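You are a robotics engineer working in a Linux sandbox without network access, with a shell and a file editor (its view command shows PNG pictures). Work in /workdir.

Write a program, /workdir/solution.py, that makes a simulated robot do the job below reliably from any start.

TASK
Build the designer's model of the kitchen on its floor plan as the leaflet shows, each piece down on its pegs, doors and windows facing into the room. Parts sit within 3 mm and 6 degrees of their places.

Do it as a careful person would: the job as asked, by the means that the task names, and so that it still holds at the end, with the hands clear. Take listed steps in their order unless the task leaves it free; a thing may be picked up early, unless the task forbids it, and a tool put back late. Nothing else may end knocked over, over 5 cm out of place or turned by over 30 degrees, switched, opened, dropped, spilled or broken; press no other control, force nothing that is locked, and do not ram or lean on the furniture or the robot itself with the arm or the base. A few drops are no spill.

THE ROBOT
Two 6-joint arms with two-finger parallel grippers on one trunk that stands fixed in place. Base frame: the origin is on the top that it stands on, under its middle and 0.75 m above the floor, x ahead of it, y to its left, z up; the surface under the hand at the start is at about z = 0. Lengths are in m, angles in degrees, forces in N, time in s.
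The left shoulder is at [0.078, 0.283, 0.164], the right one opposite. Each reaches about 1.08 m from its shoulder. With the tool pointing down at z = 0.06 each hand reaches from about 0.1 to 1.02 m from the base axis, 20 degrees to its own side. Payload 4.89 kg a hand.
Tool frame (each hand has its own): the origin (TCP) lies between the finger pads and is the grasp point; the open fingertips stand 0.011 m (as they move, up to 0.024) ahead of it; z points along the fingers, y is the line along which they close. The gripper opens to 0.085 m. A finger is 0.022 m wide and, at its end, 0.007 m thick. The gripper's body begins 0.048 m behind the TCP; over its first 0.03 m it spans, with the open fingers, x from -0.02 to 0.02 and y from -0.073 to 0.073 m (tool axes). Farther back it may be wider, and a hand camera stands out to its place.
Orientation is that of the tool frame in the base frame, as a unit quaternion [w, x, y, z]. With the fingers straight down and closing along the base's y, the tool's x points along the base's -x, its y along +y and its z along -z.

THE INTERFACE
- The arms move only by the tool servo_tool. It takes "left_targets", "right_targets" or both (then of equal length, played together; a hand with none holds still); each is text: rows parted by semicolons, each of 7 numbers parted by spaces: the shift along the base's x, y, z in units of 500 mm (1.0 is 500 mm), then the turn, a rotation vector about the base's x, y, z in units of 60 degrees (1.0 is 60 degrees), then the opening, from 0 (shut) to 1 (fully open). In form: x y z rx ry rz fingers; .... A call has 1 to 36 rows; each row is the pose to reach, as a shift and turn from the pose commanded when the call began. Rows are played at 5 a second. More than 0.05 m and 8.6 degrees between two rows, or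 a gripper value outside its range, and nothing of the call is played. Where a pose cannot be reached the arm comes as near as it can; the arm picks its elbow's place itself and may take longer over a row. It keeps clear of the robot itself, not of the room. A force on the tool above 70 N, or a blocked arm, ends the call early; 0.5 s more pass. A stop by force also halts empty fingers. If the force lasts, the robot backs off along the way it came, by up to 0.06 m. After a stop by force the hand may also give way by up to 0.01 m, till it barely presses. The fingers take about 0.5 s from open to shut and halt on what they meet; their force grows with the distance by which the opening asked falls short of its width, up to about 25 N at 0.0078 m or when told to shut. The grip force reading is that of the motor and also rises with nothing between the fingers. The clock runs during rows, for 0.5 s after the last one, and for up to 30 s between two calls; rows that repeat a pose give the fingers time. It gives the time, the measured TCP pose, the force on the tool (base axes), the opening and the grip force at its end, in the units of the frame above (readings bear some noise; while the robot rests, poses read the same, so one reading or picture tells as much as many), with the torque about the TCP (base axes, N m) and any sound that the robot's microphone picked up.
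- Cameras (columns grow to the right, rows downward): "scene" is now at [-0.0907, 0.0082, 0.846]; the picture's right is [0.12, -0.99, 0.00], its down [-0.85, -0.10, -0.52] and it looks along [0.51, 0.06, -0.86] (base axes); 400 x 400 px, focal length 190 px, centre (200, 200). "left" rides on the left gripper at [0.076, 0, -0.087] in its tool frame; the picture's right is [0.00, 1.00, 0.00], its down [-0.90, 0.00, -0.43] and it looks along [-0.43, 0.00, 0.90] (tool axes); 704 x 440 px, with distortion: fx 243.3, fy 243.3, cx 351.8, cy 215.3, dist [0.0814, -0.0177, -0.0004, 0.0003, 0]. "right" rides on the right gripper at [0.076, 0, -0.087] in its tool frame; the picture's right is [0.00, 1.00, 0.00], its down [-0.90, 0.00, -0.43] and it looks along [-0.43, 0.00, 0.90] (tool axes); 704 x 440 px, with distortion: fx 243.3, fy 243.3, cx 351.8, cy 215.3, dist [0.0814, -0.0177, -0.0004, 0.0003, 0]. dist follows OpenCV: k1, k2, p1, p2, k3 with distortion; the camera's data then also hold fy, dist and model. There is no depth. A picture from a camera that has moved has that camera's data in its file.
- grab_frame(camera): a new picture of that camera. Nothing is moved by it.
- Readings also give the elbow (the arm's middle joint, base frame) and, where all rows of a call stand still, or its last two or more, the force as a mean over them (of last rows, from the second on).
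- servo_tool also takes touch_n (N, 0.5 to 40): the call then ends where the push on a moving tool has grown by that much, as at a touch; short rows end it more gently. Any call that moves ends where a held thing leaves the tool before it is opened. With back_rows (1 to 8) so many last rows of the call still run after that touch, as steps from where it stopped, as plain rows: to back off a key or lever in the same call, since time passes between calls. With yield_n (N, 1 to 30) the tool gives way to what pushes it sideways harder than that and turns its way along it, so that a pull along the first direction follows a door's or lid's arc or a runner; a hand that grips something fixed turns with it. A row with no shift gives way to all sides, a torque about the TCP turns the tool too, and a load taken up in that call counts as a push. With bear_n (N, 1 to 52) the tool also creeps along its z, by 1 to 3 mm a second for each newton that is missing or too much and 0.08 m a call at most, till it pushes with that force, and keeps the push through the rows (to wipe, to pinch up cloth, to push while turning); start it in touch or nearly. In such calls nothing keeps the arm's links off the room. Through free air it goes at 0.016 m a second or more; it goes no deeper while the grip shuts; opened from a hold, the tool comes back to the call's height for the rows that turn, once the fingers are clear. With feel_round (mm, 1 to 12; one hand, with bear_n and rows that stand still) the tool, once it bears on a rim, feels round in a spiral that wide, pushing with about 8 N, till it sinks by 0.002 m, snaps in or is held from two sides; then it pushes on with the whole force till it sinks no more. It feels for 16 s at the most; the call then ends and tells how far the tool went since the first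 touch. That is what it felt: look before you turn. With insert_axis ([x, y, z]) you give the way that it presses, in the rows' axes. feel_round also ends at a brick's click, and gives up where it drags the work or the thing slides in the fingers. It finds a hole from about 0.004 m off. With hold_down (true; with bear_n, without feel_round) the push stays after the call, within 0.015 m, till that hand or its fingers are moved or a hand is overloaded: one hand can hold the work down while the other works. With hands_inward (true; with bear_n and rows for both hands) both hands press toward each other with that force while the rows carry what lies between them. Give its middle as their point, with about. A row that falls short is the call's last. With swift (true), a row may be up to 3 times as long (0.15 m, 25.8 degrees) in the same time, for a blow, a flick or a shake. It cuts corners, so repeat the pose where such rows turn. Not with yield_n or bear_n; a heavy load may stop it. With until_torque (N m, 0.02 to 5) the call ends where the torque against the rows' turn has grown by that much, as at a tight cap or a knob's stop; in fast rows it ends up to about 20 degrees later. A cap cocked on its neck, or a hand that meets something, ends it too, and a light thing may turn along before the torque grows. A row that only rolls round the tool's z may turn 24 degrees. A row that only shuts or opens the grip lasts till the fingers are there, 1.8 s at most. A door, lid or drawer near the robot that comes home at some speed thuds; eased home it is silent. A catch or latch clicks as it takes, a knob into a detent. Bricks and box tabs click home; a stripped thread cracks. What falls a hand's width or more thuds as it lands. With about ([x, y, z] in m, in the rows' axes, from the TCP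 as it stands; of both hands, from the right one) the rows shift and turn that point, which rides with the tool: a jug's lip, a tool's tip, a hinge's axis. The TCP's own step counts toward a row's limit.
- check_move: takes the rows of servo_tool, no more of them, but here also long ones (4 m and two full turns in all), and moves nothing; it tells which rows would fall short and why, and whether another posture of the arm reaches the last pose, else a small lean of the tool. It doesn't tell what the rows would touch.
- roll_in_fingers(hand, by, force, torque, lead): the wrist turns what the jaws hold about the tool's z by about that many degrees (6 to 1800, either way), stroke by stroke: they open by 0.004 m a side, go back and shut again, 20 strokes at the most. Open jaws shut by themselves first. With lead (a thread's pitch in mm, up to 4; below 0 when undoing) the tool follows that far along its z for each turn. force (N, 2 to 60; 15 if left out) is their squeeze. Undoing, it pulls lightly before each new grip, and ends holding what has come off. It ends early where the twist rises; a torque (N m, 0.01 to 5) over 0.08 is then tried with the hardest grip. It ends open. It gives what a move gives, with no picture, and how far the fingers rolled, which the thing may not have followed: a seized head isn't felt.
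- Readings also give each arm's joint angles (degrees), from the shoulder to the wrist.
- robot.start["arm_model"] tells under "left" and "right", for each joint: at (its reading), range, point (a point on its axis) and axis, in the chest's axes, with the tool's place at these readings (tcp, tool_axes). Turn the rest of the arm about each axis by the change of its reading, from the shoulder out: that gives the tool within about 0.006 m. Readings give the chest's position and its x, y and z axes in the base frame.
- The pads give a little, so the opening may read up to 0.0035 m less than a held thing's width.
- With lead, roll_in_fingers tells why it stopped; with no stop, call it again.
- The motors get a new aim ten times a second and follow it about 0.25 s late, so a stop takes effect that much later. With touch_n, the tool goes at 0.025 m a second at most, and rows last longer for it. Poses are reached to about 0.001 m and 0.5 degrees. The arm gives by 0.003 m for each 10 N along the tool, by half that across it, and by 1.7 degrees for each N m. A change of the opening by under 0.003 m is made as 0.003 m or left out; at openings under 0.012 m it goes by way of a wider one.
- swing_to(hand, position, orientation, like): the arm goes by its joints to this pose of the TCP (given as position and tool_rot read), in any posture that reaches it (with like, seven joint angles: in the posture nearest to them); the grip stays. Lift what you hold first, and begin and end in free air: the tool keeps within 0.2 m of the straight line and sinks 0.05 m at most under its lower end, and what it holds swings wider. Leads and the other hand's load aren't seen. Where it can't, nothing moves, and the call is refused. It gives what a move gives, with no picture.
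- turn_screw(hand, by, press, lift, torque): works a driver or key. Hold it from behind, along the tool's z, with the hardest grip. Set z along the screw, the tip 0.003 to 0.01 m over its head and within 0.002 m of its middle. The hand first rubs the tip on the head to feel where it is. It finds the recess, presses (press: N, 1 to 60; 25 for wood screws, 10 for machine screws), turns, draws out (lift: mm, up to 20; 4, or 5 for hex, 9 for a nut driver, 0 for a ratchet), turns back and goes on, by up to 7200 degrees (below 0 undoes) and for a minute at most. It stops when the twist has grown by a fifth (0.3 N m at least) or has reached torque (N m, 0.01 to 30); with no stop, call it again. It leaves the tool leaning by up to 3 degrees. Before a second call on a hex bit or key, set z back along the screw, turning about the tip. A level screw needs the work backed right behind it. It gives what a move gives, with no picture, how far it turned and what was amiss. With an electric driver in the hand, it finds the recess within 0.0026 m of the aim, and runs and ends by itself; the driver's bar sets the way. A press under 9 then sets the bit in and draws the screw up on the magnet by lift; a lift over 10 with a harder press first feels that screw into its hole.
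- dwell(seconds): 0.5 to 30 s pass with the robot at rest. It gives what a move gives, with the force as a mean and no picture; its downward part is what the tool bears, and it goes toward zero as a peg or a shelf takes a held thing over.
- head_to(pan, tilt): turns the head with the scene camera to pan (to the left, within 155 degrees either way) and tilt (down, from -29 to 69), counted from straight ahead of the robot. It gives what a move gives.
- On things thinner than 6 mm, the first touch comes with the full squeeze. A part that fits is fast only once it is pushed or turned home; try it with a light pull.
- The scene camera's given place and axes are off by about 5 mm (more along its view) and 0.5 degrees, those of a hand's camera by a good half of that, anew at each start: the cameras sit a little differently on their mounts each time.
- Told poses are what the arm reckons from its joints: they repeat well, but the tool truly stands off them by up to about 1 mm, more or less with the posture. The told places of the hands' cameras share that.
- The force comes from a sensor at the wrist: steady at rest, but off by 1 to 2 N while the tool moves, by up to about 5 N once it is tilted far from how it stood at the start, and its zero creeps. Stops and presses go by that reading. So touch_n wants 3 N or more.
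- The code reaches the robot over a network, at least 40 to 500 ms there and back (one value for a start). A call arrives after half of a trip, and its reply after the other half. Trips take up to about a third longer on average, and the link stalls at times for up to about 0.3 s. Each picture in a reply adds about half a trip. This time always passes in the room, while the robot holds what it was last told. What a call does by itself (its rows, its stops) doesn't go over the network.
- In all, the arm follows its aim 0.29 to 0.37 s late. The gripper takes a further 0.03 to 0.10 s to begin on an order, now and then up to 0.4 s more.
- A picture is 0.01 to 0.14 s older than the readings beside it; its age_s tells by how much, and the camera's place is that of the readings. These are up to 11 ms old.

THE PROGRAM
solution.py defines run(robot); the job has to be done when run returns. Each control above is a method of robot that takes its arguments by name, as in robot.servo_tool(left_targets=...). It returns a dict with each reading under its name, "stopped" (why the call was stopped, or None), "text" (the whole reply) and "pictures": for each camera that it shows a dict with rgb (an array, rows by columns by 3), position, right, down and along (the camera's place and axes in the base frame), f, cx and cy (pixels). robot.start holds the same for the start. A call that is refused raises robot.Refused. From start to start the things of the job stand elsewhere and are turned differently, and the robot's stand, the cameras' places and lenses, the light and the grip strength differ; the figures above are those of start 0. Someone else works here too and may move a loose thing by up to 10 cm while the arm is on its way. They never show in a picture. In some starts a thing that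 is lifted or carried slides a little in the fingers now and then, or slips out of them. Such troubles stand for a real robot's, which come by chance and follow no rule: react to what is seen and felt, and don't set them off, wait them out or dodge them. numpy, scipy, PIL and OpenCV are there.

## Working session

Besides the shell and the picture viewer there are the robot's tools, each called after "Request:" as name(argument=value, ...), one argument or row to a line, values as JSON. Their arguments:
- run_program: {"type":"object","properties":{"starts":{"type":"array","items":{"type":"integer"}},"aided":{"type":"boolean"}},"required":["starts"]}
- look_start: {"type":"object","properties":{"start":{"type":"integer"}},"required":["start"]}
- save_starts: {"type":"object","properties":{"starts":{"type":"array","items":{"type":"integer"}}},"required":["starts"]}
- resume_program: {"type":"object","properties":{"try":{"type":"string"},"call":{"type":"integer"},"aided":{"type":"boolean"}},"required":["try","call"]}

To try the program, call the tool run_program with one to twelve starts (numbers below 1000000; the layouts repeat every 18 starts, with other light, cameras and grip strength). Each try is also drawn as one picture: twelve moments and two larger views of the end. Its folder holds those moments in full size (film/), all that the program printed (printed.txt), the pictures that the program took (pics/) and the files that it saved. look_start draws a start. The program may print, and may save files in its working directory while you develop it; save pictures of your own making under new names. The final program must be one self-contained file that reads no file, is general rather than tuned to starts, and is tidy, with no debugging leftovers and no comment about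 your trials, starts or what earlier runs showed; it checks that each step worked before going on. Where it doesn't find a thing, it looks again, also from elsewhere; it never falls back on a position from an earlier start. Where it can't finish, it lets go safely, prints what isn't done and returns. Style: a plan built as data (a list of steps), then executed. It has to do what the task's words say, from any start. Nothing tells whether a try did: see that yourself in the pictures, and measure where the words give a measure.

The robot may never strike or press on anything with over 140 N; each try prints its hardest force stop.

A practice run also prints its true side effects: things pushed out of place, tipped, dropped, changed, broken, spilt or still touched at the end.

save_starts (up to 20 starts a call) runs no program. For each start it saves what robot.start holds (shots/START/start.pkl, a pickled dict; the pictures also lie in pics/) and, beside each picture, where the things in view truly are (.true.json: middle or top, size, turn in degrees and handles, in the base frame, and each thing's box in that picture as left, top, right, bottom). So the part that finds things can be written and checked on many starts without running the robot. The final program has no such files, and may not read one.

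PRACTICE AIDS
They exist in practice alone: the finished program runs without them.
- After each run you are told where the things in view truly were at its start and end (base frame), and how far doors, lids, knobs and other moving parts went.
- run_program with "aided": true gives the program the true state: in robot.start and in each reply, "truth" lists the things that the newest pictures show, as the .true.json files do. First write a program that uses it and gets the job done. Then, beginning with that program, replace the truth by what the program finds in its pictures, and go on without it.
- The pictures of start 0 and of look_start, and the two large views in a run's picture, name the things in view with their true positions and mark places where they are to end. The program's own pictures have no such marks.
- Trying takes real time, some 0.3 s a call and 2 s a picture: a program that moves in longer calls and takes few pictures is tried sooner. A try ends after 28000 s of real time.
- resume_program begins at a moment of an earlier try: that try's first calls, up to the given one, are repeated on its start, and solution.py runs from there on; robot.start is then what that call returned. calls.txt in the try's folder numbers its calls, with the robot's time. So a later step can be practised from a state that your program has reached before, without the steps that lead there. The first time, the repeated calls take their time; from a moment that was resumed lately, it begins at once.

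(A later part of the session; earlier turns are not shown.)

```bash
cd /workdir; cat dev/m_hand.py dev/m_grip.py
```

```text
# ----------------------------------------------------------------------------
# Taking pieces and putting them down
# ----------------------------------------------------------------------------

LAST_LOOK, FIRST_LIFT, OVER_PEGS = 55 * MM, 12 * MM, 8 * MM
FIRM_SQUEEZE, WEAK_LEVER = 27.5, 62 * MM
# The heights over its place at which a load must meet less than one force, and by which it must meet the other.
FREE_HEIGHTS, BLOCKED = np.array([4.6, 3.6, 2.5]) * MM, 3.3
HOME_HEIGHTS, BORNE = np.array([-1.2, -2.4, -3.6]) * MM, 1.6
# Where the pushes aim beside the place, in mm; before each group the load is looked at anew from higher up.
NUDGES = (((0, 0), (0, 0), (1.1, 0), (-1.1, 0), (0, 1.1), (0, -1.1)),
          ((0, 0), (1.2, 1.2), (-1.2, -1.2), (1.2, -1.2), (-1.2, 1.2)),
          ((0, 0), (2.4, 0), (-2.4, 0), (0, 2.4), (0, -2.4)))


@dataclass(eq=False)
class Load:
    """A piece in a hand."""
    piece: Piece
    transfer: Transfer
    hold: np.ndarray         # the piece's pose in the tool's frame

    @property
    def across(self):
        """The axis of the piece along which the fingers close."""
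        return np.eye(3)[np.abs(self.hold[1, :3]).argmax()]

    def fit(self, views, tool, others):
        """Fit the piece as it was held, unless the views show it clearly better slid or tipped in the fingers."""
        grip, loose = self.transfer.grip, np.r_[1 - self.across, self.across] > 0
        change = pose(-grip.contact) @ grip.tool @ self.hold @ pose(grip.contact)

        def fit_from(slide, doubt, radii):
            slide = slide + loose * np.r_[change[:3, 3], rotvec_of(change)]
            start = nudged(tool @ inv(grip.tool) @ pose(grip.contact), slide) @ pose(-grip.contact)
            doubts = np.where(loose, doubt, np.repeat([0.7, 0.4], 3)) * np.repeat([MM, 1], 3)
            return fit_pose(self.piece.kind.outline, views, start, doubts, radii, others, grip.contact)

        best = fit_from(np.zeros(6), 1.5, (3, 2, 1.5, 1.5))
        slides = np.diag(np.repeat([5 * MM, 6], 3))[loose]
        swings = np.outer(range(-60, 61, 8), slides[-1] / 6)
        for good, starts in (0.87, (np.zeros(6), *slides, *-slides)), (0.6, (*swings, *2 * slides, *-2 * slides)):
            if best.even_share < good:
                slid = max((fit_from(start, 4, (7, 4, 2.5, 1.5, 1.5)) for start in starts), key=lambda fit: fit.merit)
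                best = slid if slid.merit > best.merit + 0.16 / len(views) else best
        return best

    def reverse(self):
        """Count the piece as held the other way round."""
        half_turn, grip = flat_pose(0, 0, 0, 180), self.transfer.grip
        self.transfer.grip = replace(grip, tool=half_turn @ grip.tool, contact=apply(half_turn, grip.contact))
        self.hold, self.piece.faced = self.hold @ half_turn, True


def is_seated(kind, frame, place):
    """Whether a piece at a pose has its holes down over the pegs of a place."""
    misses = apply(frame, kind.hole_points) - apply(place, kind.hole_points)
    return np.linalg.norm(misses[:, :2], axis=1).max() < 4 * MM and np.abs(misses[:, 2]).max() < 3.3 * MM


class Handler(Finder):
    def __init__(self, robot):
        super().__init__(robot)
        self.shunned = []        # the grips that have failed: the arm, the tool's pose and how far to keep from it
        self.restaged = []       # the pieces that have been moved to a better place
        self.weak = False        # whether the grip is too weak to hold a wall by its end

    def plan(self, piece, grips, goals, focus):
        """The best transfer of a piece to one of the goals for which the arms find their ways, or None."""
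        things, shunned = self.site.things(piece), list(self.shunned)
        grips = [grip for grip in grips if not self.weak or np.linalg.norm(grip.contact[:2]) < WEAK_LEVER]

        @functools.lru_cache(maxsize=None)
        def may_park(arm, number):
            return self.waiting_pose(arm, arm.other.parks[number]) is not None

        for transfer in itertools.islice(transfers(piece, grips, goals, self.arms, may_park, things, focus, shunned), 12):
            arm, grip, tool = transfer.arm, transfer.grip, transfer.tool_at(piece)
            laden = Room(arm, things, transfer.park, piece.kind.solid.at(inv(grip.tool)), grip.width)
            laden.allow(shifted(tool, FIRST_LIFT * Z), True)
            hover = self.room(arm, transfer.park, transfer.opening).above(tool)
            if (self.gets_to(arm, hover, transfer.park, transfer.opening)
                    and laden.way(shifted(tool, FIRST_LIFT * Z), laden.above(transfer.goal @ grip.tool)) is not None):
                return transfer
            shunned.append((arm, tool, 0.02))
        return None

    def approach(self, piece, transfer):
        """Bring the open hand over a piece, and see on the way that it is still there."""
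        arm, site = transfer.arm, self.site
        self.make_way(arm, transfer.park)
        arm.opening, room = transfer.opening, self.room(arm)
        hover = room.above(transfer.tool_at(piece))
        high = shifted(hover, (SAFE_HEIGHT - hover[2, 3]) * Z)
        if high[2, 3] > hover[2, 3] + 0.03 and room.passable(hover, high):
            self.go(arm, high)
            site.note(arm.look())
            arm.move(self.room(arm).above(transfer.tool_at(piece)))
        else:
            self.go(arm, hover)
        while True:
            site.note(arm.look())
            tool = transfer.tool_at(piece)
            arm.line_up(tool, 0.2)
            if not hand_fits(tool, (transfer.grip.width, transfer.opening), site.things(piece)) or arm.falls_short(tool):
                raise Blocked(f"the fingers don't get to the {piece.kind.name}")
            if arm.aim[2, 3] < tool[2, 3] + 1.6 * LAST_LOOK:
                return
            arm.creep(shifted(tool, LAST_LOOK * Z), 0.025)

    def pick(self, piece, transfer):
        arm, grip, site = transfer.arm, transfer.grip, self.site
        try:
            self.approach(piece, transfer)
        except Blocked:
            self.shunned.append((arm, transfer.tool_at(piece), (7 + 6 * len(self.shunned)) * MM))
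            raise
        tool = transfer.tool_at(piece)
        try:
            arm.creep(tool, 0.025)
            arm.set_opening(0)
            if not -4.5 * MM < arm.width - grip.width < 2 * MM:
                site.phantoms += [replace(piece)] if arm.width < 2 * MM else []
                arm.set_opening(transfer.opening)
                raise Trouble(f"the grip on the {piece.kind.name} is amiss")
        except Trouble:
            self.shunned.append((arm, tool, 0.02))
            site.doubt(piece)
            raise
        self.weak |= arm.squeeze < FIRM_SQUEEZE
        site.take(piece)
        arm.load = Load(piece, transfer, inv(grip.tool))
        arm.move(shifted(arm.aim, FIRST_LIFT * Z), 0.1)

    def station(self, arm, goal):
        """A tool pose that holds the load near its goal, yet well clear of all things."""
        room, tool = self.room(arm), goal @ inv(arm.load.hold)
        asides = sorted(itertools.product((0, -9 * MM, 9 * MM), repeat=2), key=np.linalg.norm)
        for rise, (x, y) in itertools.product(np.arange(16 * MM, 0.2, 4 * MM), asides):
            trial = shifted(tool, self.site.floor[:3, :3] @ (x, y, rise))
            if room.clear(trial, 4 * MM, 9 * MM):
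                return trial
        raise Trouble(f"there is no room for the {arm.load.piece.kind.name}")

    def watch(self, arm, goal, earlier):
        """Bring the other hand's camera to where it sees the load, best broadside, away from the eyes of earlier looks.

        Returns whether it got there.
        """
        other, load, home = arm.other, arm.load, goal @ inv(arm.load.hold)
        rooms = [self.room(other, tool) for tool in (home, shifted(arm.aim, 0.04 * Z))]
        distances = np.array([0.13, 0.17, 0.22, 0.28]) + load.piece.kind.half.max() / 2
        blockers = self.site.sights() + arm.body(home)[0]
        for normal, eyes in (load.across, earlier), (np.cross(load.across, Z), [*earlier, apply(home, CAMERA_AT)]):
            points, normals = face_points(load.piece.kind, shifted(goal, OVER_PEGS * Z), (normal, -normal))
            vantages = self.room(other).vantages(points, normals, blockers, distances, eyes, squareness=3)
            for tool in itertools.islice((tool for tool in vantages if all(room.clear(tool) for room in rooms)), 12):
                if self.way(other, tool) is not None:
                    self.go(other, tool)
                    earlier.append(apply(tool, CAMERA_AT))
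                    return True
        return False

    def sight_load(self, arm, watched):
        """Where the load is beside the model, by its hand's camera and, if watched, by the other's."""
        load, kind, site, views = arm.load, arm.load.piece.kind, self.site, [arm.look()]
        tool = site.register(views[0], arm.cargo.at(arm.tool), True) @ arm.tool
        if watched:
            views.append(arm.other.look())
            site.register(views[-1], arm.cargo.at(arm.tool), False)
        fit = load.fit(views, tool, site.sights())
        if fit.count and fit.share < 0.4:
            raise Trouble(f"the {kind.name} doesn't show in the hand")
        load.hold, shown = inv(tool) @ fit.pose, Piece(kind, fit.pose)
        if np.linalg.norm(rotvec_of(load.transfer.grip.tool @ load.hold)) > MOST_TIP:
            self.weak |= kind.racked
            raise Trouble(f"the {kind.name} has tipped in the fingers")
        face_piece(shown, views, site.sights())
        if shown.faced and shown.pose[:3, 0] @ fit.pose[:3, 0] < 0:
            load.reverse()
            raise Trouble(f"the {kind.name} is held the wrong way round")
        return fit.pose

    def push(self, arm, home):
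        """Push the load down, feeling the way; returns whether it went over the pegs and is borne below them."""
        free = arm.force[2]

        def force_at(height):
            end = shifted(home, height * Z)
            if arm.play(arm.between(arm.aim, end, MM, 1) + [end] * 2):
                raise Trouble(f"the {arm.side} arm was stopped over the pegs")
            return arm.force[2] - free

        return (all(force_at(height) < BLOCKED for height in FREE_HEIGHTS)
                and any(force_at(height) > BORNE for height in HOME_HEIGHTS))

    def seat(self, arm, step):
        """Bring the load over its pegs and push it down on them."""
        site, kind, watched, eyes = self.site, step.kind, False, []
        place = step.pose @ flat_pose(0, 0, 0, 30 * round(yaw_of(inv(site.floor) @ arm.load.transfer.goal) / 30))

        def home(nudge=(0, 0)):
            seen = self.sight_load(arm, watched)
            if any(step.rests_on(suspect) for suspect in site.suspects):
                raise Trouble(f"what the {kind.name} goes on seems to have moved")
            return site.floor @ pose(np.r_[nudge, 0] * MM) @ place @ inv(seen) @ arm.tool

        for nudges in NUDGES:
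            self.rise(arm)
            station = self.station(arm, site.floor @ place)
            self.go(arm, self.room(arm).above(station))
            watched = self.watch(arm, site.floor @ place, eyes) or watched
            if arm.aim[2, 3] > station[2, 3] + 0.02:
                self.sight_load(arm, watched)
                station = self.station(arm, site.floor @ place)
                arm.line_up(station, 0.2)
                arm.creep(station, 0.025)
            over = shifted(home(), OVER_PEGS * Z)
            arm.line_up(over, 0.1)
            if arm.play(arm.between(arm.aim, over, 3 * MM, 1) + [over], touch_n=TOUCH):
                continue
            for nudge in nudges:
                end = home(nudge)
                arm.line_up(end, 0.05)
                if self.push(arm, end) and is_seated(kind, self.sight_load(arm, watched), site.floor @ place):
                    return
                arm.move(shifted(end, (OVER_PEGS + MM) * Z), 0.1)
        raise Trouble(f"the {kind.name} doesn't go on its pegs")

    def let_go(self, arm):
        load, arm.load = arm.load, None
        arm.set_opening(load.transfer.release)

    def glance_at_load(self, arm):
        arm.load.hold = inv(arm.tool) @ arm.load.fit([arm.look()], arm.tool, self.site.sights()).pose

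    def set_down(self, arm, goal):
        """Put the load down on the bare table."""
        piece = arm.load.piece
        self.go(arm, self.station(arm, goal))
        self.glance_at_load(arm)
        tool = goal @ inv(arm.load.hold)
        arm.line_up(tool, 0.2)
        arm.play(arm.between(arm.aim, shifted(tool, -6 * MM * Z), 1.5 * MM, 1), touch_n=3)
        self.let_go(arm)
        piece.pose, piece.level, piece.faced = goal, True, piece.faced and not piece.tumbled
        self.site.doubt(piece)
        self.rise(arm)

    def put_aside(self, arm):
        """Put the load down on a bare place, with the same side up."""
        load, site = arm.load, self.site
        self.rise(arm)
        held = Piece(load.piece.kind, arm.tool @ load.hold)
        widths, room = (arm.width, load.transfer.release), self.room(arm)
        for goal in site.resting_places(held, held.attitude):
            tool = shifted(goal @ inv(load.hold), 6 * MM * Z)
            if hand_fits(tool, widths, room.things) and room.reaches(tool, SPARE_GAP) and self.way(arm, room.above(tool)) is not None:
                return self.set_down(arm, goal)
        raise Trouble(f"there is no place to put the {held.kind.name}")

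    def restage(self, piece):
        """Move a piece to a bare place and, if it lies, tip it toward upright; returns whether that could be done."""
        grips = grips_for(piece.kind, tuple(piece.up))
        if piece.up[2] > 0:
            options = [(np.eye(3), grips), (np.eye(3), corner_grips(piece.kind))]
        else:
            options = [(attitude, grips) for attitude in tips_toward_upright(piece)]
        for attitude, grips in options:
            goals = self.site.resting_places(piece, attitude)
            transfer = goals and self.plan(piece, grips, goals, goals[0][:3, 3])
            if transfer:
                self.pick(piece, transfer)
                self.set_down(transfer.arm, transfer.goal)
                return True
        return False


# ----------------------------------------------------------------------------
# Grips
# ----------------------------------------------------------------------------

WIDEST_GRIP = 0.0795
DEPTHS = np.array([0.5, 1.7, 2.8, 4, 5.4, 6.5, 8.3, 10, 12.5, 15, 18, 21, 25, 30]) * MM
LEANS = (0, 12, -12, 22, -22, 33, -33, 45, -45, 57, -57)
PAD = np.array([(x, 0, -back) for x in range(-10, 11, 2) for back in range(1, 37, 2)]) * MM
# How far the open pads stand off the piece, how far the fingers keep from other things, and the cost of that.
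SPACINGS = ((8 * MM, 6 * MM, 0.0), (5 * MM, 4 * MM, 0.15), (3 * MM, 2.5 * MM, 0.4))
# How far the hand keeps from the robot itself, which may refuse the smaller gaps, and the cost of that.
SELF_GAPS = ((9 * MM, 0.0), (SELF_GAP, 0.3), (0.0, 1.0), (-3 * MM, 1.5))
LEAST_GAP, USUAL_SLIDE, MOST_LEAN = 1.5 * MM, 7 * MM, 61


@dataclass(eq=False)
class Grip:
    """A way to hold a piece, in the piece's frame."""
    tool: np.ndarray
    width: float
    contact: np.ndarray      # the middle of the area that the pads touch
    spread: float            # that area's mean radius
    shallow: float           # how much less of a slide it would stand than the deepest grip

    def merit(self, kind, frames):
        """How good the grip is for a piece that is taken and put down in these poses."""
        leans = np.degrees(np.arccos(np.clip([-frame[2, :3] @ self.tool[:3, 2] for frame in frames], -1, 1)))
        lever = max(np.linalg.norm(frame[:2, :3] @ (self.contact - kind.middle)) for frame in frames)
        strain = 8 * kind.half.prod() * lever / self.spread / 0.003
        merit = 1 - self.shallow - strain - min(lever, 0.03) / 0.04 - ((leans / 30) ** 2).sum() / 8
        return merit if leans.max() < MOST_LEAN else -np.inf


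@functools.lru_cache(maxsize=None)
def grips_for(kind, up):
    """The grips across a piece that rests with this axis of its own pointing up."""
    up, grips = np.array(up, float), []
    lows, highs = kind.blocks.middles - kind.blocks.halves, kind.blocks.middles + kind.blocks.halves
    for closing in (*np.eye(3), *-np.eye(3)):
        if closing @ up or 2 * abs(closing @ kind.half) > WIDEST_GRIP:
            continue
        side, axis = np.cross(closing, up), np.abs(closing).argmax()
        reach, height = abs(side @ kind.half), 2 * abs(up @ kind.half)
        offsets = [0] if kind.round and up[2] else np.arange(-(reach // 0.005), reach // 0.005 + 1) * 0.005
        for lean, offset, depth in itertools.product(LEANS, offsets, DEPTHS):
            if depth + 11 * MM * abs(np.sin(np.radians(lean))) > height - LEAST_GAP:
                continue
            along = turn(lean * closing) @ -up
            tips = pose(kind.middle + (height / 2 - depth) * up + offset * side,
                        np.column_stack([np.cross(closing, along), closing, along]))
            points = apply(tips, PAD)
            over = np.delete((points[:, None] > lows) & (points[:, None] < highs), axis, axis=2).all(2)
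            if not over.any():
                continue
            low, high = lows[over.any(0), axis].min(), highs[over.any(0), axis].max()
            touched = points[(over & (lows[:, axis] < low + MM)).any(1) & (over & (highs[:, axis] > high - MM)).any(1)]
            if len(touched) >= 15:
                tips[axis, 3] = (low + high) / 2
                shallow = 2 * (np.exp(-depth / USUAL_SLIDE) - np.exp((LEAST_GAP - height) / USUAL_SLIDE))
                grips.append(Grip(tips @ pose(-fingertip_reach(high - low) * Z), high - low, touched.mean(0),
                                  np.sqrt(touched.var(0).sum()), shallow))
    return grips


def corner_grips(kind):
    """Grips on two opposite edges of a small piece that stands: just good enough to move it to a better place."""
    width, depth, height = kind.size
    blade = Kind(kind.name, (np.hypot(width, depth), 10, height), ())
    diagonals = [flat_pose(0, 0, 0, np.degrees(np.arctan2(side * depth, width))) for side in (1, -1)]
    return [replace(grip, tool=diagonal @ grip.tool, contact=apply(diagonal, grip.contact))
            for diagonal in diagonals for grip in grips_for(blade, tuple(Z)) if grip.width > 11 * MM]


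@dataclass(eq=False)
class Transfer:
    """How a piece gets to a goal: the arm, its grip and openings, and where the other arm waits."""
    arm: Arm
    grip: Grip
    turn: np.ndarray         # which of the piece's equal poses the grip counts from
    goal: np.ndarray
    opening: float
    release: float
    park: np.ndarray

    def tool_at(self, piece):
        return piece.pose @ self.turn @ self.grip.tool


def hand_fits(tool, widths, things):
    """Whether the hand has room at a pose with its fingers at these widths, and on the way straight up."""
    return (all(hand_at(tool, width).gap(things, LEAST_GAP) >= LEAST_GAP for width in widths)
            and all(hand_at(shifted(tool, rise * Z), max(widths)).gap(things, LEAST_GAP) >= LEAST_GAP
                    for rise in np.arange(0.015, 0.15, 0.015)))


def transfers(piece, grips, goals, arms, may_park, things, focus, shunned):
    """The ways to move a piece to one of the goals, which differ only in place and yaw; the best first.

    Of equal ways, that one comes first which ends with the hand's camera nearest to the focus.
    """
    kind, goals, options = piece.kind, np.array(goals), []
    turns = [flat_pose(0, 0, 0, yaw) for yaw in (range(0, 180, 30) if kind.round and piece.up[2] else (0,))]
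    frames = [*piece.pose @ turns, *goals]
    around = {margin: things.widened(margin - LEAST_GAP) + BOUNDS for _, margin, _ in SPACINGS}
    for grip in grips:
        offsets = np.linalg.norm((goals @ grip.tool @ np.r_[CAMERA_AT, 1])[:, :2] - focus[:2], axis=1)
        merit = grip.merit(kind, (piece.pose, goals[0])) - 0.1 * offsets.min()
        choices = tuple(np.argsort(offsets)[:24])
        for index, arm, (standoff, margin, cost), (self_gap, risk) in itertools.product(range(len(turns)), arms, SPACINGS, SELF_GAPS):
            if merit > -2.5 and grip.width + 2 * standoff <= FULL_OPENING + MM:
                options.append((merit - cost - risk - 0.3 * (arm.shoulder[1] * piece.middle[1] < 0), grip, index, arm,
                                min(grip.width + 2 * standoff, FULL_OPENING), margin, self_gap, choices))

    @functools.lru_cache(maxsize=None)
    def roomy_goals(grip, release, choices):
        if hand_at(grip.tool, grip.width)[2:].gap(kind.solid, 2 * MM) < 2 * MM:
            return []
        return [k for k in choices if hand_fits(goals[k] @ grip.tool, (grip.width, release), around[SPACINGS[-1][1]])]

    @functools.lru_cache(maxsize=None)
    def own_gap(arm, grip, index, opening, number):
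        """The robot's least gap to itself where it grips the piece at one of the frames, if it gets there."""
        park, tool = arm.other.parks[number], frames[index] @ grip.tool
        laden = Room(arm, things, park, kind.solid.at(inv(grip.tool)), opening, SELF_GAPS[-1][0])
        rising = [shifted(tool, rise * Z) for rise in (0, 0.035, 0.07)]
        if all(map(laden.reaches, rising)):
            return min(gap for at in rising for gap in laden.own_gaps(at, arm.posture(at)))
        return -np.inf

    @functools.lru_cache(maxsize=None)
    def roomy_start(grip, index, opening, margin):
        tool, blocks = frames[index] @ grip.tool, kind.blocks.at(frames[index])
        return (hand_fits(tool, (grip.width, opening), around[margin])
                and all(hand_at(shifted(tool, rise * Z), opening).gap(blocks) > MM for rise in np.arange(0.005, 0.04, 0.005)))

    for _, grip, index, arm, opening, margin, self_gap, choices in sorted(options, key=lambda option: -option[0]):
        tool, release = frames[index] @ grip.tool, min(opening, grip.width + 8 * MM)
        if (not (roomy_start(grip, index, opening, margin) and roomy_goals(grip, release, choices))
                or arm.posture(tool).slack < 0
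                or any(arm is former and np.allclose(tool, spoilt, atol=reach) for former, spoilt, reach in shunned)):
            continue
        for k, number in itertools.product(roomy_goals(grip, release, choices), range(len(PARKS))):
            if (own_gap(arm, grip, index, opening, number) > self_gap
                    and own_gap(arm, grip, len(turns) + k, release, number) > max(self_gap, SELF_GAP) and may_park(arm, number)):
                yield Transfer(arm, grip, turns[index], goals[k], opening, release, arm.other.parks[number])
                break


def tips_toward_upright(piece):
    """The attitudes that one tip of the hand can give a lying piece, those nearest to upright first."""
    def tippable(up, new_up):
        return not up @ new_up and 2 * abs(np.cross(up, new_up) @ piece.kind.half) <= WIDEST_GRIP

    ups = [up for up in (Z, X, -X, Y, -Y) if tippable(piece.up, up)]
    ups.sort(key=lambda up: (not up[2], not tippable(up, Z), abs(up @ piece.kind.half)))
    return [turn(90 * np.cross(up, Z)) for up in ups]
```

```bash
cd /workdir; cat dev/m_arm.py dev/m_plan.py dev/m_floor.py
```

```text
# ----------------------------------------------------------------------------
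# An arm: its moves and its camera
# ----------------------------------------------------------------------------

ROW_SHIFT, ROW_TURN, MOST_ROWS, ROWS_A_SECOND = 0.045, 8.0, 36, 5
TOUCH, WARY_PACE = 5.0, 0.3
PARKS = ((0.44, 0.42, 0.32), (0.46, 0.3, 0.38), (0.34, 0.64, 0.3), (0.44, 0.2, 0.43))


class Trouble(Exception):
    """A step went wrong in a way that a fresh look may mend."""


class Blocked(Trouble):
    """An arm doesn't get to a pose."""


class Arm:
    def __init__(self, robot, side):
        self.robot, self.side, self.reading = robot, side, robot.start
        self.shoulder = np.add(robot.start["chest position"], robot.start["arm_model"][side]["point"][0])
        self.inward = -np.sign(self.shoulder[1])
        self.aim, self.opening = self.tool, FULL_OPENING
        self.mount = np.zeros(6)
        self.parks = [tool_pose((x, -self.inward * y, z), 0) for x, y, z in PARKS]
        self.other = self.load = None
        self.barred = []         # the poses that it has failed to get to
        self.top_pace = 1.0      # which falls once it has run into something

    @property
    def tool(self):
        w, x, y, z = self.reading[f"{self.side}_tool_rot"]
        return pose(self.reading[f"{self.side}_position"], Rotation.from_quat([x, y, z, w]).as_matrix())

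    @property
    def width(self):
        return self.reading[f"{self.side}_width"]

    @property
    def force(self):
        return np.array(self.reading[f"{self.side}_contact_force"])

    @property
    def squeeze(self):
        return self.reading[f"{self.side}_gripper_force"]

    @property
    def cargo(self):
        """The solid of what the hand holds, in the tool's frame."""
        return self.load.piece.kind.solid.at(self.load.hold) if self.load else Boxes()

    @property
    def dropped(self):
        """Whether the fingers have lost their load."""
        return self.load is not None and self.width < self.load.transfer.grip.width / 2

    def posture(self, tool):
        return Posture(self.shoulder, tool)

    def body(self, tool=None):
        """The hand and the links at a tool pose, or as they stand now."""
        tool = self.tool if tool is None else tool
        return hand_at(tool, self.width), self.posture(tool).links

    def yaw_and_lean(self, tool):
        """A tool pose as tool_pose takes it, with the yaw counted as the wrist winds."""
        axis = np.cross(-Z, tool[:3, 2])
        lean = unit(axis) * np.degrees(np.arctan2(np.linalg.norm(axis), -tool[2, 2]))
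        posture = self.posture(tool)
        about = posture.heading + posture.twist
        return about + wrap(yaw_of(turn(-lean) @ tool[:3, :3] @ DOWN) - about), lean

    def between(self, start, end, shift, angle, eased=False):
        """The poses from start to end in steps of at most that shift and angle."""
        (yaw, lean), (end_yaw, end_lean) = self.yaw_and_lean(start), self.yaw_and_lean(end)
        way = end[:3, 3] - start[:3, 3]
        swing = abs(end_yaw - yaw) + np.linalg.norm(end_lean - lean)
        count = int(np.ceil(max(np.linalg.norm(way) / shift, swing / angle, 1)))
        paces = np.r_[0.35, 0.7, np.ones(max(count - 2, 0)), 0.7, 0.35] if eased and count > 1 else np.ones(count)
        return [tool_pose(start[:3, 3] + part * way, yaw + part * (end_yaw - yaw), lean + part * (end_lean - lean))
                for part in np.cumsum(paces) / paces.sum()]

    def targets(self, poses):
        rows = [np.r_[(row[:3, 3] - self.aim[:3, 3]) / 0.5, rotvec_of(row @ inv(self.aim)) / 60,
                      self.opening / FULL_OPENING] for row in poses]
        return {f"{self.side}_targets": "; ".join(" ".join(f"{value:.6f}" for value in row) for row in rows)}

    def falls_short(self, end):
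        """Whether the robot says that it can't go straight to a pose."""
        poses = self.between(self.aim, end, ROW_SHIFT / 2, ROW_TURN)
        return "fall short" in self.robot.check_move(**self.targets(poses))["text"]

    def play(self, poses, **options):
        """Play poses as rows; returns why the robot stopped short, or None."""
        while poses:
            turns = [np.linalg.norm(rotvec_of(b @ inv(a))) for a, b in zip([self.aim] + poses, poses)]
            count = min(MOST_ROWS, np.searchsorted(np.cumsum(turns), 170))
            self.reading = self.robot.servo_tool(**self.targets(poses[:count]), **options)
            self.aim, poses = self.tool if self.reading["stopped"] else poses[count - 1], poses[count:]
            if self.dropped:
                raise Trouble(f"the {self.load.piece.kind.name} has left the fingers")
            if self.reading["stopped"]:
                return self.reading["stopped"]
        return None

    def move(self, end, pace=1.0, **options):
        """Go straight to a pose through free air.

        The rows count from the commanded pose, which is never told: aim follows it, and is drawn
        toward the readings so that their steady offset drops out but not their scatter.
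        """
        pace = min(pace, self.top_pace)
        for _ in range(2):
            poses = self.between(self.aim, end, pace * ROW_SHIFT, pace * ROW_TURN, eased=True)
            stopped = self.play(poses + [end], **options)
            if stopped:
                self.top_pace = self.other.top_pace = self.top_pace if options else WARY_PACE
                raise Blocked(f"the {self.side} arm was {stopped}")
            miss = inv(end) @ self.tool
            if np.linalg.norm(miss[:3, 3]) < 2 * MM and np.linalg.norm(rotvec_of(miss)) < 1:
                self.aim = nudged(end, 0.35 * np.r_[miss[:3, 3], rotvec_of(miss)])
                return
            self.aim = self.tool
            if np.linalg.norm(self.force) > 2 * TOUCH:
                break
        raise Blocked(f"the {self.side} arm fell short")

    def creep(self, end, speed):
        """Go straight to a pose at a speed in m/s, and stop at a touch."""
        self.move(end, speed / ROWS_A_SECOND / ROW_SHIFT, touch_n=TOUCH)

    def line_up(self, end, pace):
        """Go over a pose without changing height."""
        self.move(shifted(end, (self.aim[2, 3] - end[2, 3]) * Z), pace)

    def set_opening(self, opening):
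        self.opening = np.clip(opening, 0, FULL_OPENING)
        self.play([self.aim] * 2)

    def look(self):
        picture = self.robot.grab_frame(camera=self.side)["pictures"][self.side]
        hand, links = self.body()
        return View(picture, self.mount, [hand[:-2].grown(MM), links, *self.other.body()])


# ----------------------------------------------------------------------------
# Room to move in: clear poses, ways and places to look from
# ----------------------------------------------------------------------------

# The table, and the walls and chairs round it.
BOUNDS = Boxes.spanning((-1000, 1500, -1000, 1000, -100, 0), (-1000, 1500, -1000, -750, 0, 1500),
                        (-1000, 1500, 750, 1000, 0, 1500), (1000, 1500, -1000, 1000, 0, 1500),
                        (-1000, -160, -210, 360, 0, 210))
TRAVEL_GAP, TIGHT_GAP, LINK_GAP, SELF_GAP, SPARE_GAP = np.array([14, 1, 4, 3, 10]) * MM
SAFE_HEIGHT, HIGHEST, MOST_TIP = 0.21, 0.46, 13
FINGER_SWEEP = Boxes.spanning((-11, 11, -25, 25, -30, 25), (-11, 11, -42, 42, -30, 20))
SIGHTS = unit(np.array([(-0.33, 0, 1), (-0.12, 0.55, 1), (-0.12, -0.55, 1), (0.05, 0, 1)]))


class Room:
    """What one arm has to keep clear of, with a load (in the tool's frame) and its fingers at a width.

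    An empty hand keeps so far from things that its fingers may open and shut.
    """

    def __init__(self, arm, things, other_tool, load, width, self_gap=SELF_GAP):
        self.arm, self.things, self.load = arm, things + BOUNDS, load
        self.swaying = load.at(pose(axes=turn(MOST_TIP * Y))) + load.at(pose(axes=turn(-MOST_TIP * Y)))
        self.own_hand = hand_at(pose(), width)
        self.hand = self.own_hand if load else FINGER_SWEEP + hand_at(pose(), FULL_OPENING)
        self.other_hand, self.other_links = arm.other.body(other_tool)
        self.self_gap, self.slack = self_gap, 0.01

    def own_gaps(self, tool, posture):
        """The gaps between the robot's own parts."""
        moving, inner, hand = posture.moving, posture.foot + posture.upper, self.own_hand.at(tool)
        for first, second in ((inner, posture.outer), (posture.foot, posture.fore), (inner + self.other_links, hand),
                              (moving, self.other_links), (moving, self.other_hand),
                              (hand + self.load.at(tool), self.other_hand.grown(TRAVEL_GAP))):
            yield first.gap(second)

    def allow(self, tool, own):
        """Let the arm stay as stretched and as near to things as it is at a pose; with own, also to the robot itself."""
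        posture = self.arm.posture(tool)
        self.slack = min(self.slack, posture.slack - MM)
        gaps = (self.things.distances(posture.moving.middles) - posture.moving.radii).min(1, keepdims=True)
        self.things = self.things.grown(np.minimum(gaps - LINK_GAP - 0.5 * MM, 0))
        if own:
            self.self_gap = min(self.self_gap, min(self.own_gaps(tool, posture)) - MM)

    def reaches(self, tool, spare=0.0):
        """Whether the arm reaches a pose without its links coming near anything, itself included."""
        posture = self.arm.posture(tool)
        if posture.slack <= self.slack or abs(posture.twist) >= 170:
            return False
        links = posture.foot + posture.upper + self.other_links
        links.radii = np.minimum(links.radii, BASE_RADIUS)
        return (posture.moving.gap(self.things) > LINK_GAP + spare
                and all(gap > self.self_gap + spare for gap in self.own_gaps(tool, posture))
                and links.gap(self.load.at(tool)) > TIGHT_GAP)

    def clear(self, tool, gap=TRAVEL_GAP, load_gap=None):
        """Whether the arm reaches a pose and its hand and load leave a gap to everything there.

        Without a gap of its own, the load keeps that of the hand even if it tips in the fingers.
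        """
        load, load_gap = (self.swaying, gap) if load_gap is None else (self.load, load_gap)
        return (self.hand.at(tool).gap(self.things, gap) >= gap
                and load.at(tool).gap(self.things, abs(load_gap)) >= load_gap and self.reaches(tool))

    def passable(self, start, end, gap=TRAVEL_GAP, load_gap=None):
        poses = self.arm.between(start, end, 12 * MM, 5)
        if not all(self.clear(poses[k], gap, load_gap) for k in np.argsort(np.arange(len(poses)) % 5, kind="stable")):
            return False
        twists = [self.arm.posture(tool).twist for tool in [start] + poses]
        return np.abs(np.diff(twists)).max() < 30

    def above(self, tool):
        """The first pose straight above a pose at which the hand and its load are well clear of all things."""
        while tool[2, 3] < HIGHEST and (self.hand + self.swaying).at(tool).gap(self.things, TRAVEL_GAP) < TRAVEL_GAP:
            tool = shifted(tool, 4 * MM * Z)
        return next(filter(self.reaches, (shifted(tool, rise * Z) for rise in np.arange(0, 0.07, 0.01))), tool)

    def plain_way(self, start, goal, lowest):
        """Straight to a goal, or up, across as low as is clear, and down; or None."""
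        if min(start[2, 3], goal[2, 3]) >= lowest - MM and self.clear(start) and self.passable(start, goal):
            return [goal]
        for height in np.arange(max(start[2, 3], goal[2, 3], lowest), HIGHEST, 15 * MM):
            first, last = (shifted(end, (height - end[2, 3]) * Z) for end in (start, goal))
            if self.clear(first) and self.clear(last) and self.passable(first, last):
                upright = all(self.passable(*leg, TIGHT_GAP, -TIGHT_GAP) for leg in ((start, first), (goal, last)))
                return [first, last, goal] if upright else None
        return None

    def escape(self, start):
        """Small steps from a tight corner till the hand gets straight to the open space before the arm; or None."""
        start = self.above(start)
        if not self.reaches(start):
            return None
        yaw, lean = self.arm.yaw_and_lean(start)
        first, steps = np.r_[start[:3, 3], yaw, lean[:2]], np.array([0.025, 0.025, 0.025, 15, 10, 10])
        hub = np.array([0.36, -0.27 * self.arm.inward, 0.33, np.clip(self.arm.posture(start).twist, -150, 150), 0, 0])
        queue, ways = [(0, (0,) * 6, ())], {(): [start]}
        for _ in range(1200):
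            _, node, parent = heapq.heappop(queue)
            at = first + steps * node
            tool = tool_pose(at[:3], at[3], (*at[4:], 0))
            if node not in ways and self.passable(ways[parent][-1], tool):
                ways[node] = ways[parent] + [tool]
                if self.passable(tool, tool_pose(hub[:3], hub[3])):
                    return ways[node] + [tool_pose(hub[:3], hub[3])]
                for move in (*np.eye(6, dtype=int), *-np.eye(6, dtype=int)):
                    left = np.linalg.norm(((at - hub) / steps + move) * [1, 1, 1, 0.4, 0.4, 0.4])
                    heapq.heappush(queue, (left, tuple(node + move), node))
            if not queue:
                break
        return None

    def way(self, start, goal, lowest=0.0):
        """The corners of a clear way to a goal, or None."""
        if not self.reaches(goal) or any(np.allclose(goal, barred, atol=0.02) for barred in self.arm.barred):
            return None
        corners = self.plain_way(start, goal, lowest)
        if corners is None:
            out, back = self.escape(start), self.escape(goal)
            if not (out and back and self.passable(out[-1], back[-1])):
                return None
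            rest, corners = out[1:] + back[::-1], out[:1]
            while rest:
                skip = next((k for k in range(len(rest) - 1, 0, -1) if self.passable(corners[-1], rest[k])), 0)
                corners, rest = corners + [rest[skip]], rest[skip + 1:]
            corners.append(goal)
        return [corner for corner, before in zip(corners, [start] + corners) if not np.allclose(corner, before, atol=0.2 * MM)]

    def vantages(self, points, normals, blockers, distances, earlier, headroom=0.0, squareness=1):
        """Clear tool poses, with the hand above a height, for a picture of points that face along normals.

        The best comes first; slanting looks, the more so with squareness, and places near the eyes of
        earlier pictures count for less.
        """
        target, start, options = points.mean(0), self.arm.aim, []
        start_yaw, _ = self.arm.yaw_and_lean(start)
        for distance, height, bearing in itertools.product(distances, (35, 48, 62, 78), range(0, 360, 20)):
            eye = target + distance * turn(bearing * Z) @ turn(-height * Y) @ X
            rays = points - eye
            facing = np.maximum(-(unit(rays) * normals).sum(1), 0)
            worth = facing ** squareness / (rays ** 2).sum(1) * ~blockers.hide(eye, points)
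            for former in earlier:
                worth *= np.clip(np.linalg.norm(unit(eye - target) - unit(former - target)), 0.05, 1)
            for sight in SIGHTS if worth.any() else ():
                tool = tool_seeing(eye, target, sight)
                if self.arm.posture(tool).slack > self.slack:
                    x, y, z = (rays @ tool[:3, :3]).T
                    framed = (np.abs(y) < 1.2 * z) & (-0.75 * z < x) & (x < 0.27 * z)
                    yaw, lean = self.arm.yaw_and_lean(tool)
                    effort = abs(yaw - start_yaw) / 900 + np.linalg.norm(lean) / 200 + np.linalg.norm(tool[:3, 3] - start[:3, 3]) / 2
                    options.append((worth @ framed / (1 + effort), tool))
        return (tool for merit, tool in sorted(options, key=lambda option: -option[0])
                if merit > 0 and self.hand.at(tool).corners()[..., 2].min() > headroom
                and self.clear(tool, 20 * MM) and self.reaches(tool, SPARE_GAP))


def tool_seeing(eye, target, sight):
    """The least leaning tool pose whose camera, at the eye, has the target along a line of the tool's frame."""
    wanted, level = unit(target - eye), DOWN @ sight
    yaw = np.degrees(np.arctan2(wanted[1], wanted[0]) - np.arctan2(level[1], level[0]))
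    level = turn(yaw * Z) @ level
    tool = tool_pose((0, 0, 0), yaw, unit(np.cross(level, wanted)) * np.degrees(np.arccos(min(1, level @ wanted))))
    return shifted(tool, eye - tool[:3, :3] @ CAMERA_AT)


# ----------------------------------------------------------------------------
# The floor plan and the leaflet
# ----------------------------------------------------------------------------

def rectangle(x0, x1, y0, y1, z):
    """The edges of a level rectangle, given in mm, counter-clockwise."""
    corners = np.array([(x0, y0, z), (x1, y0, z), (x1, y1, z), (x0, y1, z)]) * MM
    return list(zip(corners, np.roll(corners, -1, axis=0)))


def plate_outline(footprints):
    """The floor plan's sheet, whose drawing is shrunk with it to lie just inside the plate's edges."""
    shrink = 1 - SHEET_INSET / np.abs(PLATE_SPAN)
    inked = [edge for span in footprints for edge in rectangle(*span * shrink, PLATE_TOP)]
    return Outline.of(rectangle(*PLATE_SPAN * shrink, PLATE_TOP), 4 * MM, RIM) + Outline.of(inked, 4 * MM, INK)


FOOTPRINTS = [step.footprint for step in PLAN if step.at[2] == PLATE_TOP]
LARGE_FOOTPRINTS = [(x0, x1, y0, y1) for x0, x1, y0, y1 in FOOTPRINTS if min(x1 - x0, y1 - y0) > 18 and max(x1 - x0, y1 - y0) > 40]
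PLATE_ROUGH, PLATE_FINE = plate_outline(LARGE_FOOTPRINTS), plate_outline(FOOTPRINTS)
LEAFLET_LEAN = pose((0, 0, 6.5 * MM), turn(60 * X))
LEAFLET_OUTLINE = Outline.of(rectangle(-210, 210, 0, 300, 0), 8 * MM, RIM)
LEAFLET_SOLID = (Boxes.spanning((-211, 211, -2, 303, -8, 1)).at(LEAFLET_LEAN)
                 + Boxes.spanning((-211, 211, -2, 197, 0, 8), (-211, 211, 60, 197, 0, 100), (-211, 211, 130, 180, 100, 230)))


def spot_plate(views, yaws, rises):
    """The plate's rough pose, at one of some yaws and heights: where its rim and its large footprints show best."""
    grid, best = grid_over(-0.05, 0.75, -0.42, 0.42), (-np.inf, None)
    for rise in rises:
        edges = edge_field(views, PLATE_TOP * MM + rise, grid)
        for yaw in yaws:
            laid = Turned(edges, grid, yaw)
            scores = sum(sum(laid.sides(*span)) for span in [PLATE_SPAN, *LARGE_FOOTPRINTS])
            if scores.max() > best[0]:
                best = scores.max(), shifted(laid.place(*np.unravel_index(scores.argmax(), scores.shape)), rise * Z)
    return best[1]


Calibration = collections.namedtuple("Calibration", "share floor mount")


def calibrate(views, floor, mount, first_radii):
    """The plate's pose and one camera's error on its mount, from views at several yaws and first guesses."""
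    doubts = [10 * MM, 10 * MM, 3] + [4 * MM] * 3 + [0.5] * 3
    for outline, radii in (PLATE_ROUGH, first_radii), (PLATE_FINE, (2, 1.5, 1.5)):
        def as_seen(values, view):
            return view.camera @ inv(nudged(view.told, mount + values[3:])) @ slid(floor, values)

        values, _, matches = fit_outline(outline, views, as_seen, doubts, radii)
        floor, mount = slid(floor, values), mount + values[3:]
    return Calibration(share_hit(matches), floor, mount)


def find_plate(views):
    """Calibrate from scratch; where each view by itself shows the plate gives a first guess at the camera's error."""
    rough = spot_plate(views, range(0, 360, 2), [0])
    seen = [spot_plate([view], yaw_of(rough) + np.arange(-3, 4), np.arange(-16, 17, 4) * MM) for view in views]
    slopes = np.vstack([np.column_stack([X, Y, -view.told[:3, :3]]) for view in views])
    x, y, *shift = np.linalg.lstsq(slopes, np.concatenate([frame[:3, 3] for frame in seen]), rcond=None)[0]
    starts = (rough, np.zeros(6)), (pose((x, y, 0), seen[0][:3, :3]), np.r_[shift, 0, 0, 0])
    return max((calibrate(views, *start, (10, 8, 5, 3)) for start in starts), key=lambda found: found.share)


def find_leaflet(views, floor):
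    """The pose of the leaflet's lower edge, looked for behind the plate."""
    best = -1, None
    for x, y in itertools.product((-0.04, -0.013, 0.013, 0.04), (0.15, 0.175, 0.2)):
        guess = floor @ pose((x, y, 0))
        values, _, matches = fit_outline(LEAFLET_OUTLINE, views, lambda v, _: slid(guess, v) @ LEAFLET_LEAN,
                                         [0.03, 0.03, 6], (20, 12, 8, 5, 3))
        best = max(best, (share_hit(matches), slid(guess, values)), key=lambda found: found[0])
    return best[1]
```

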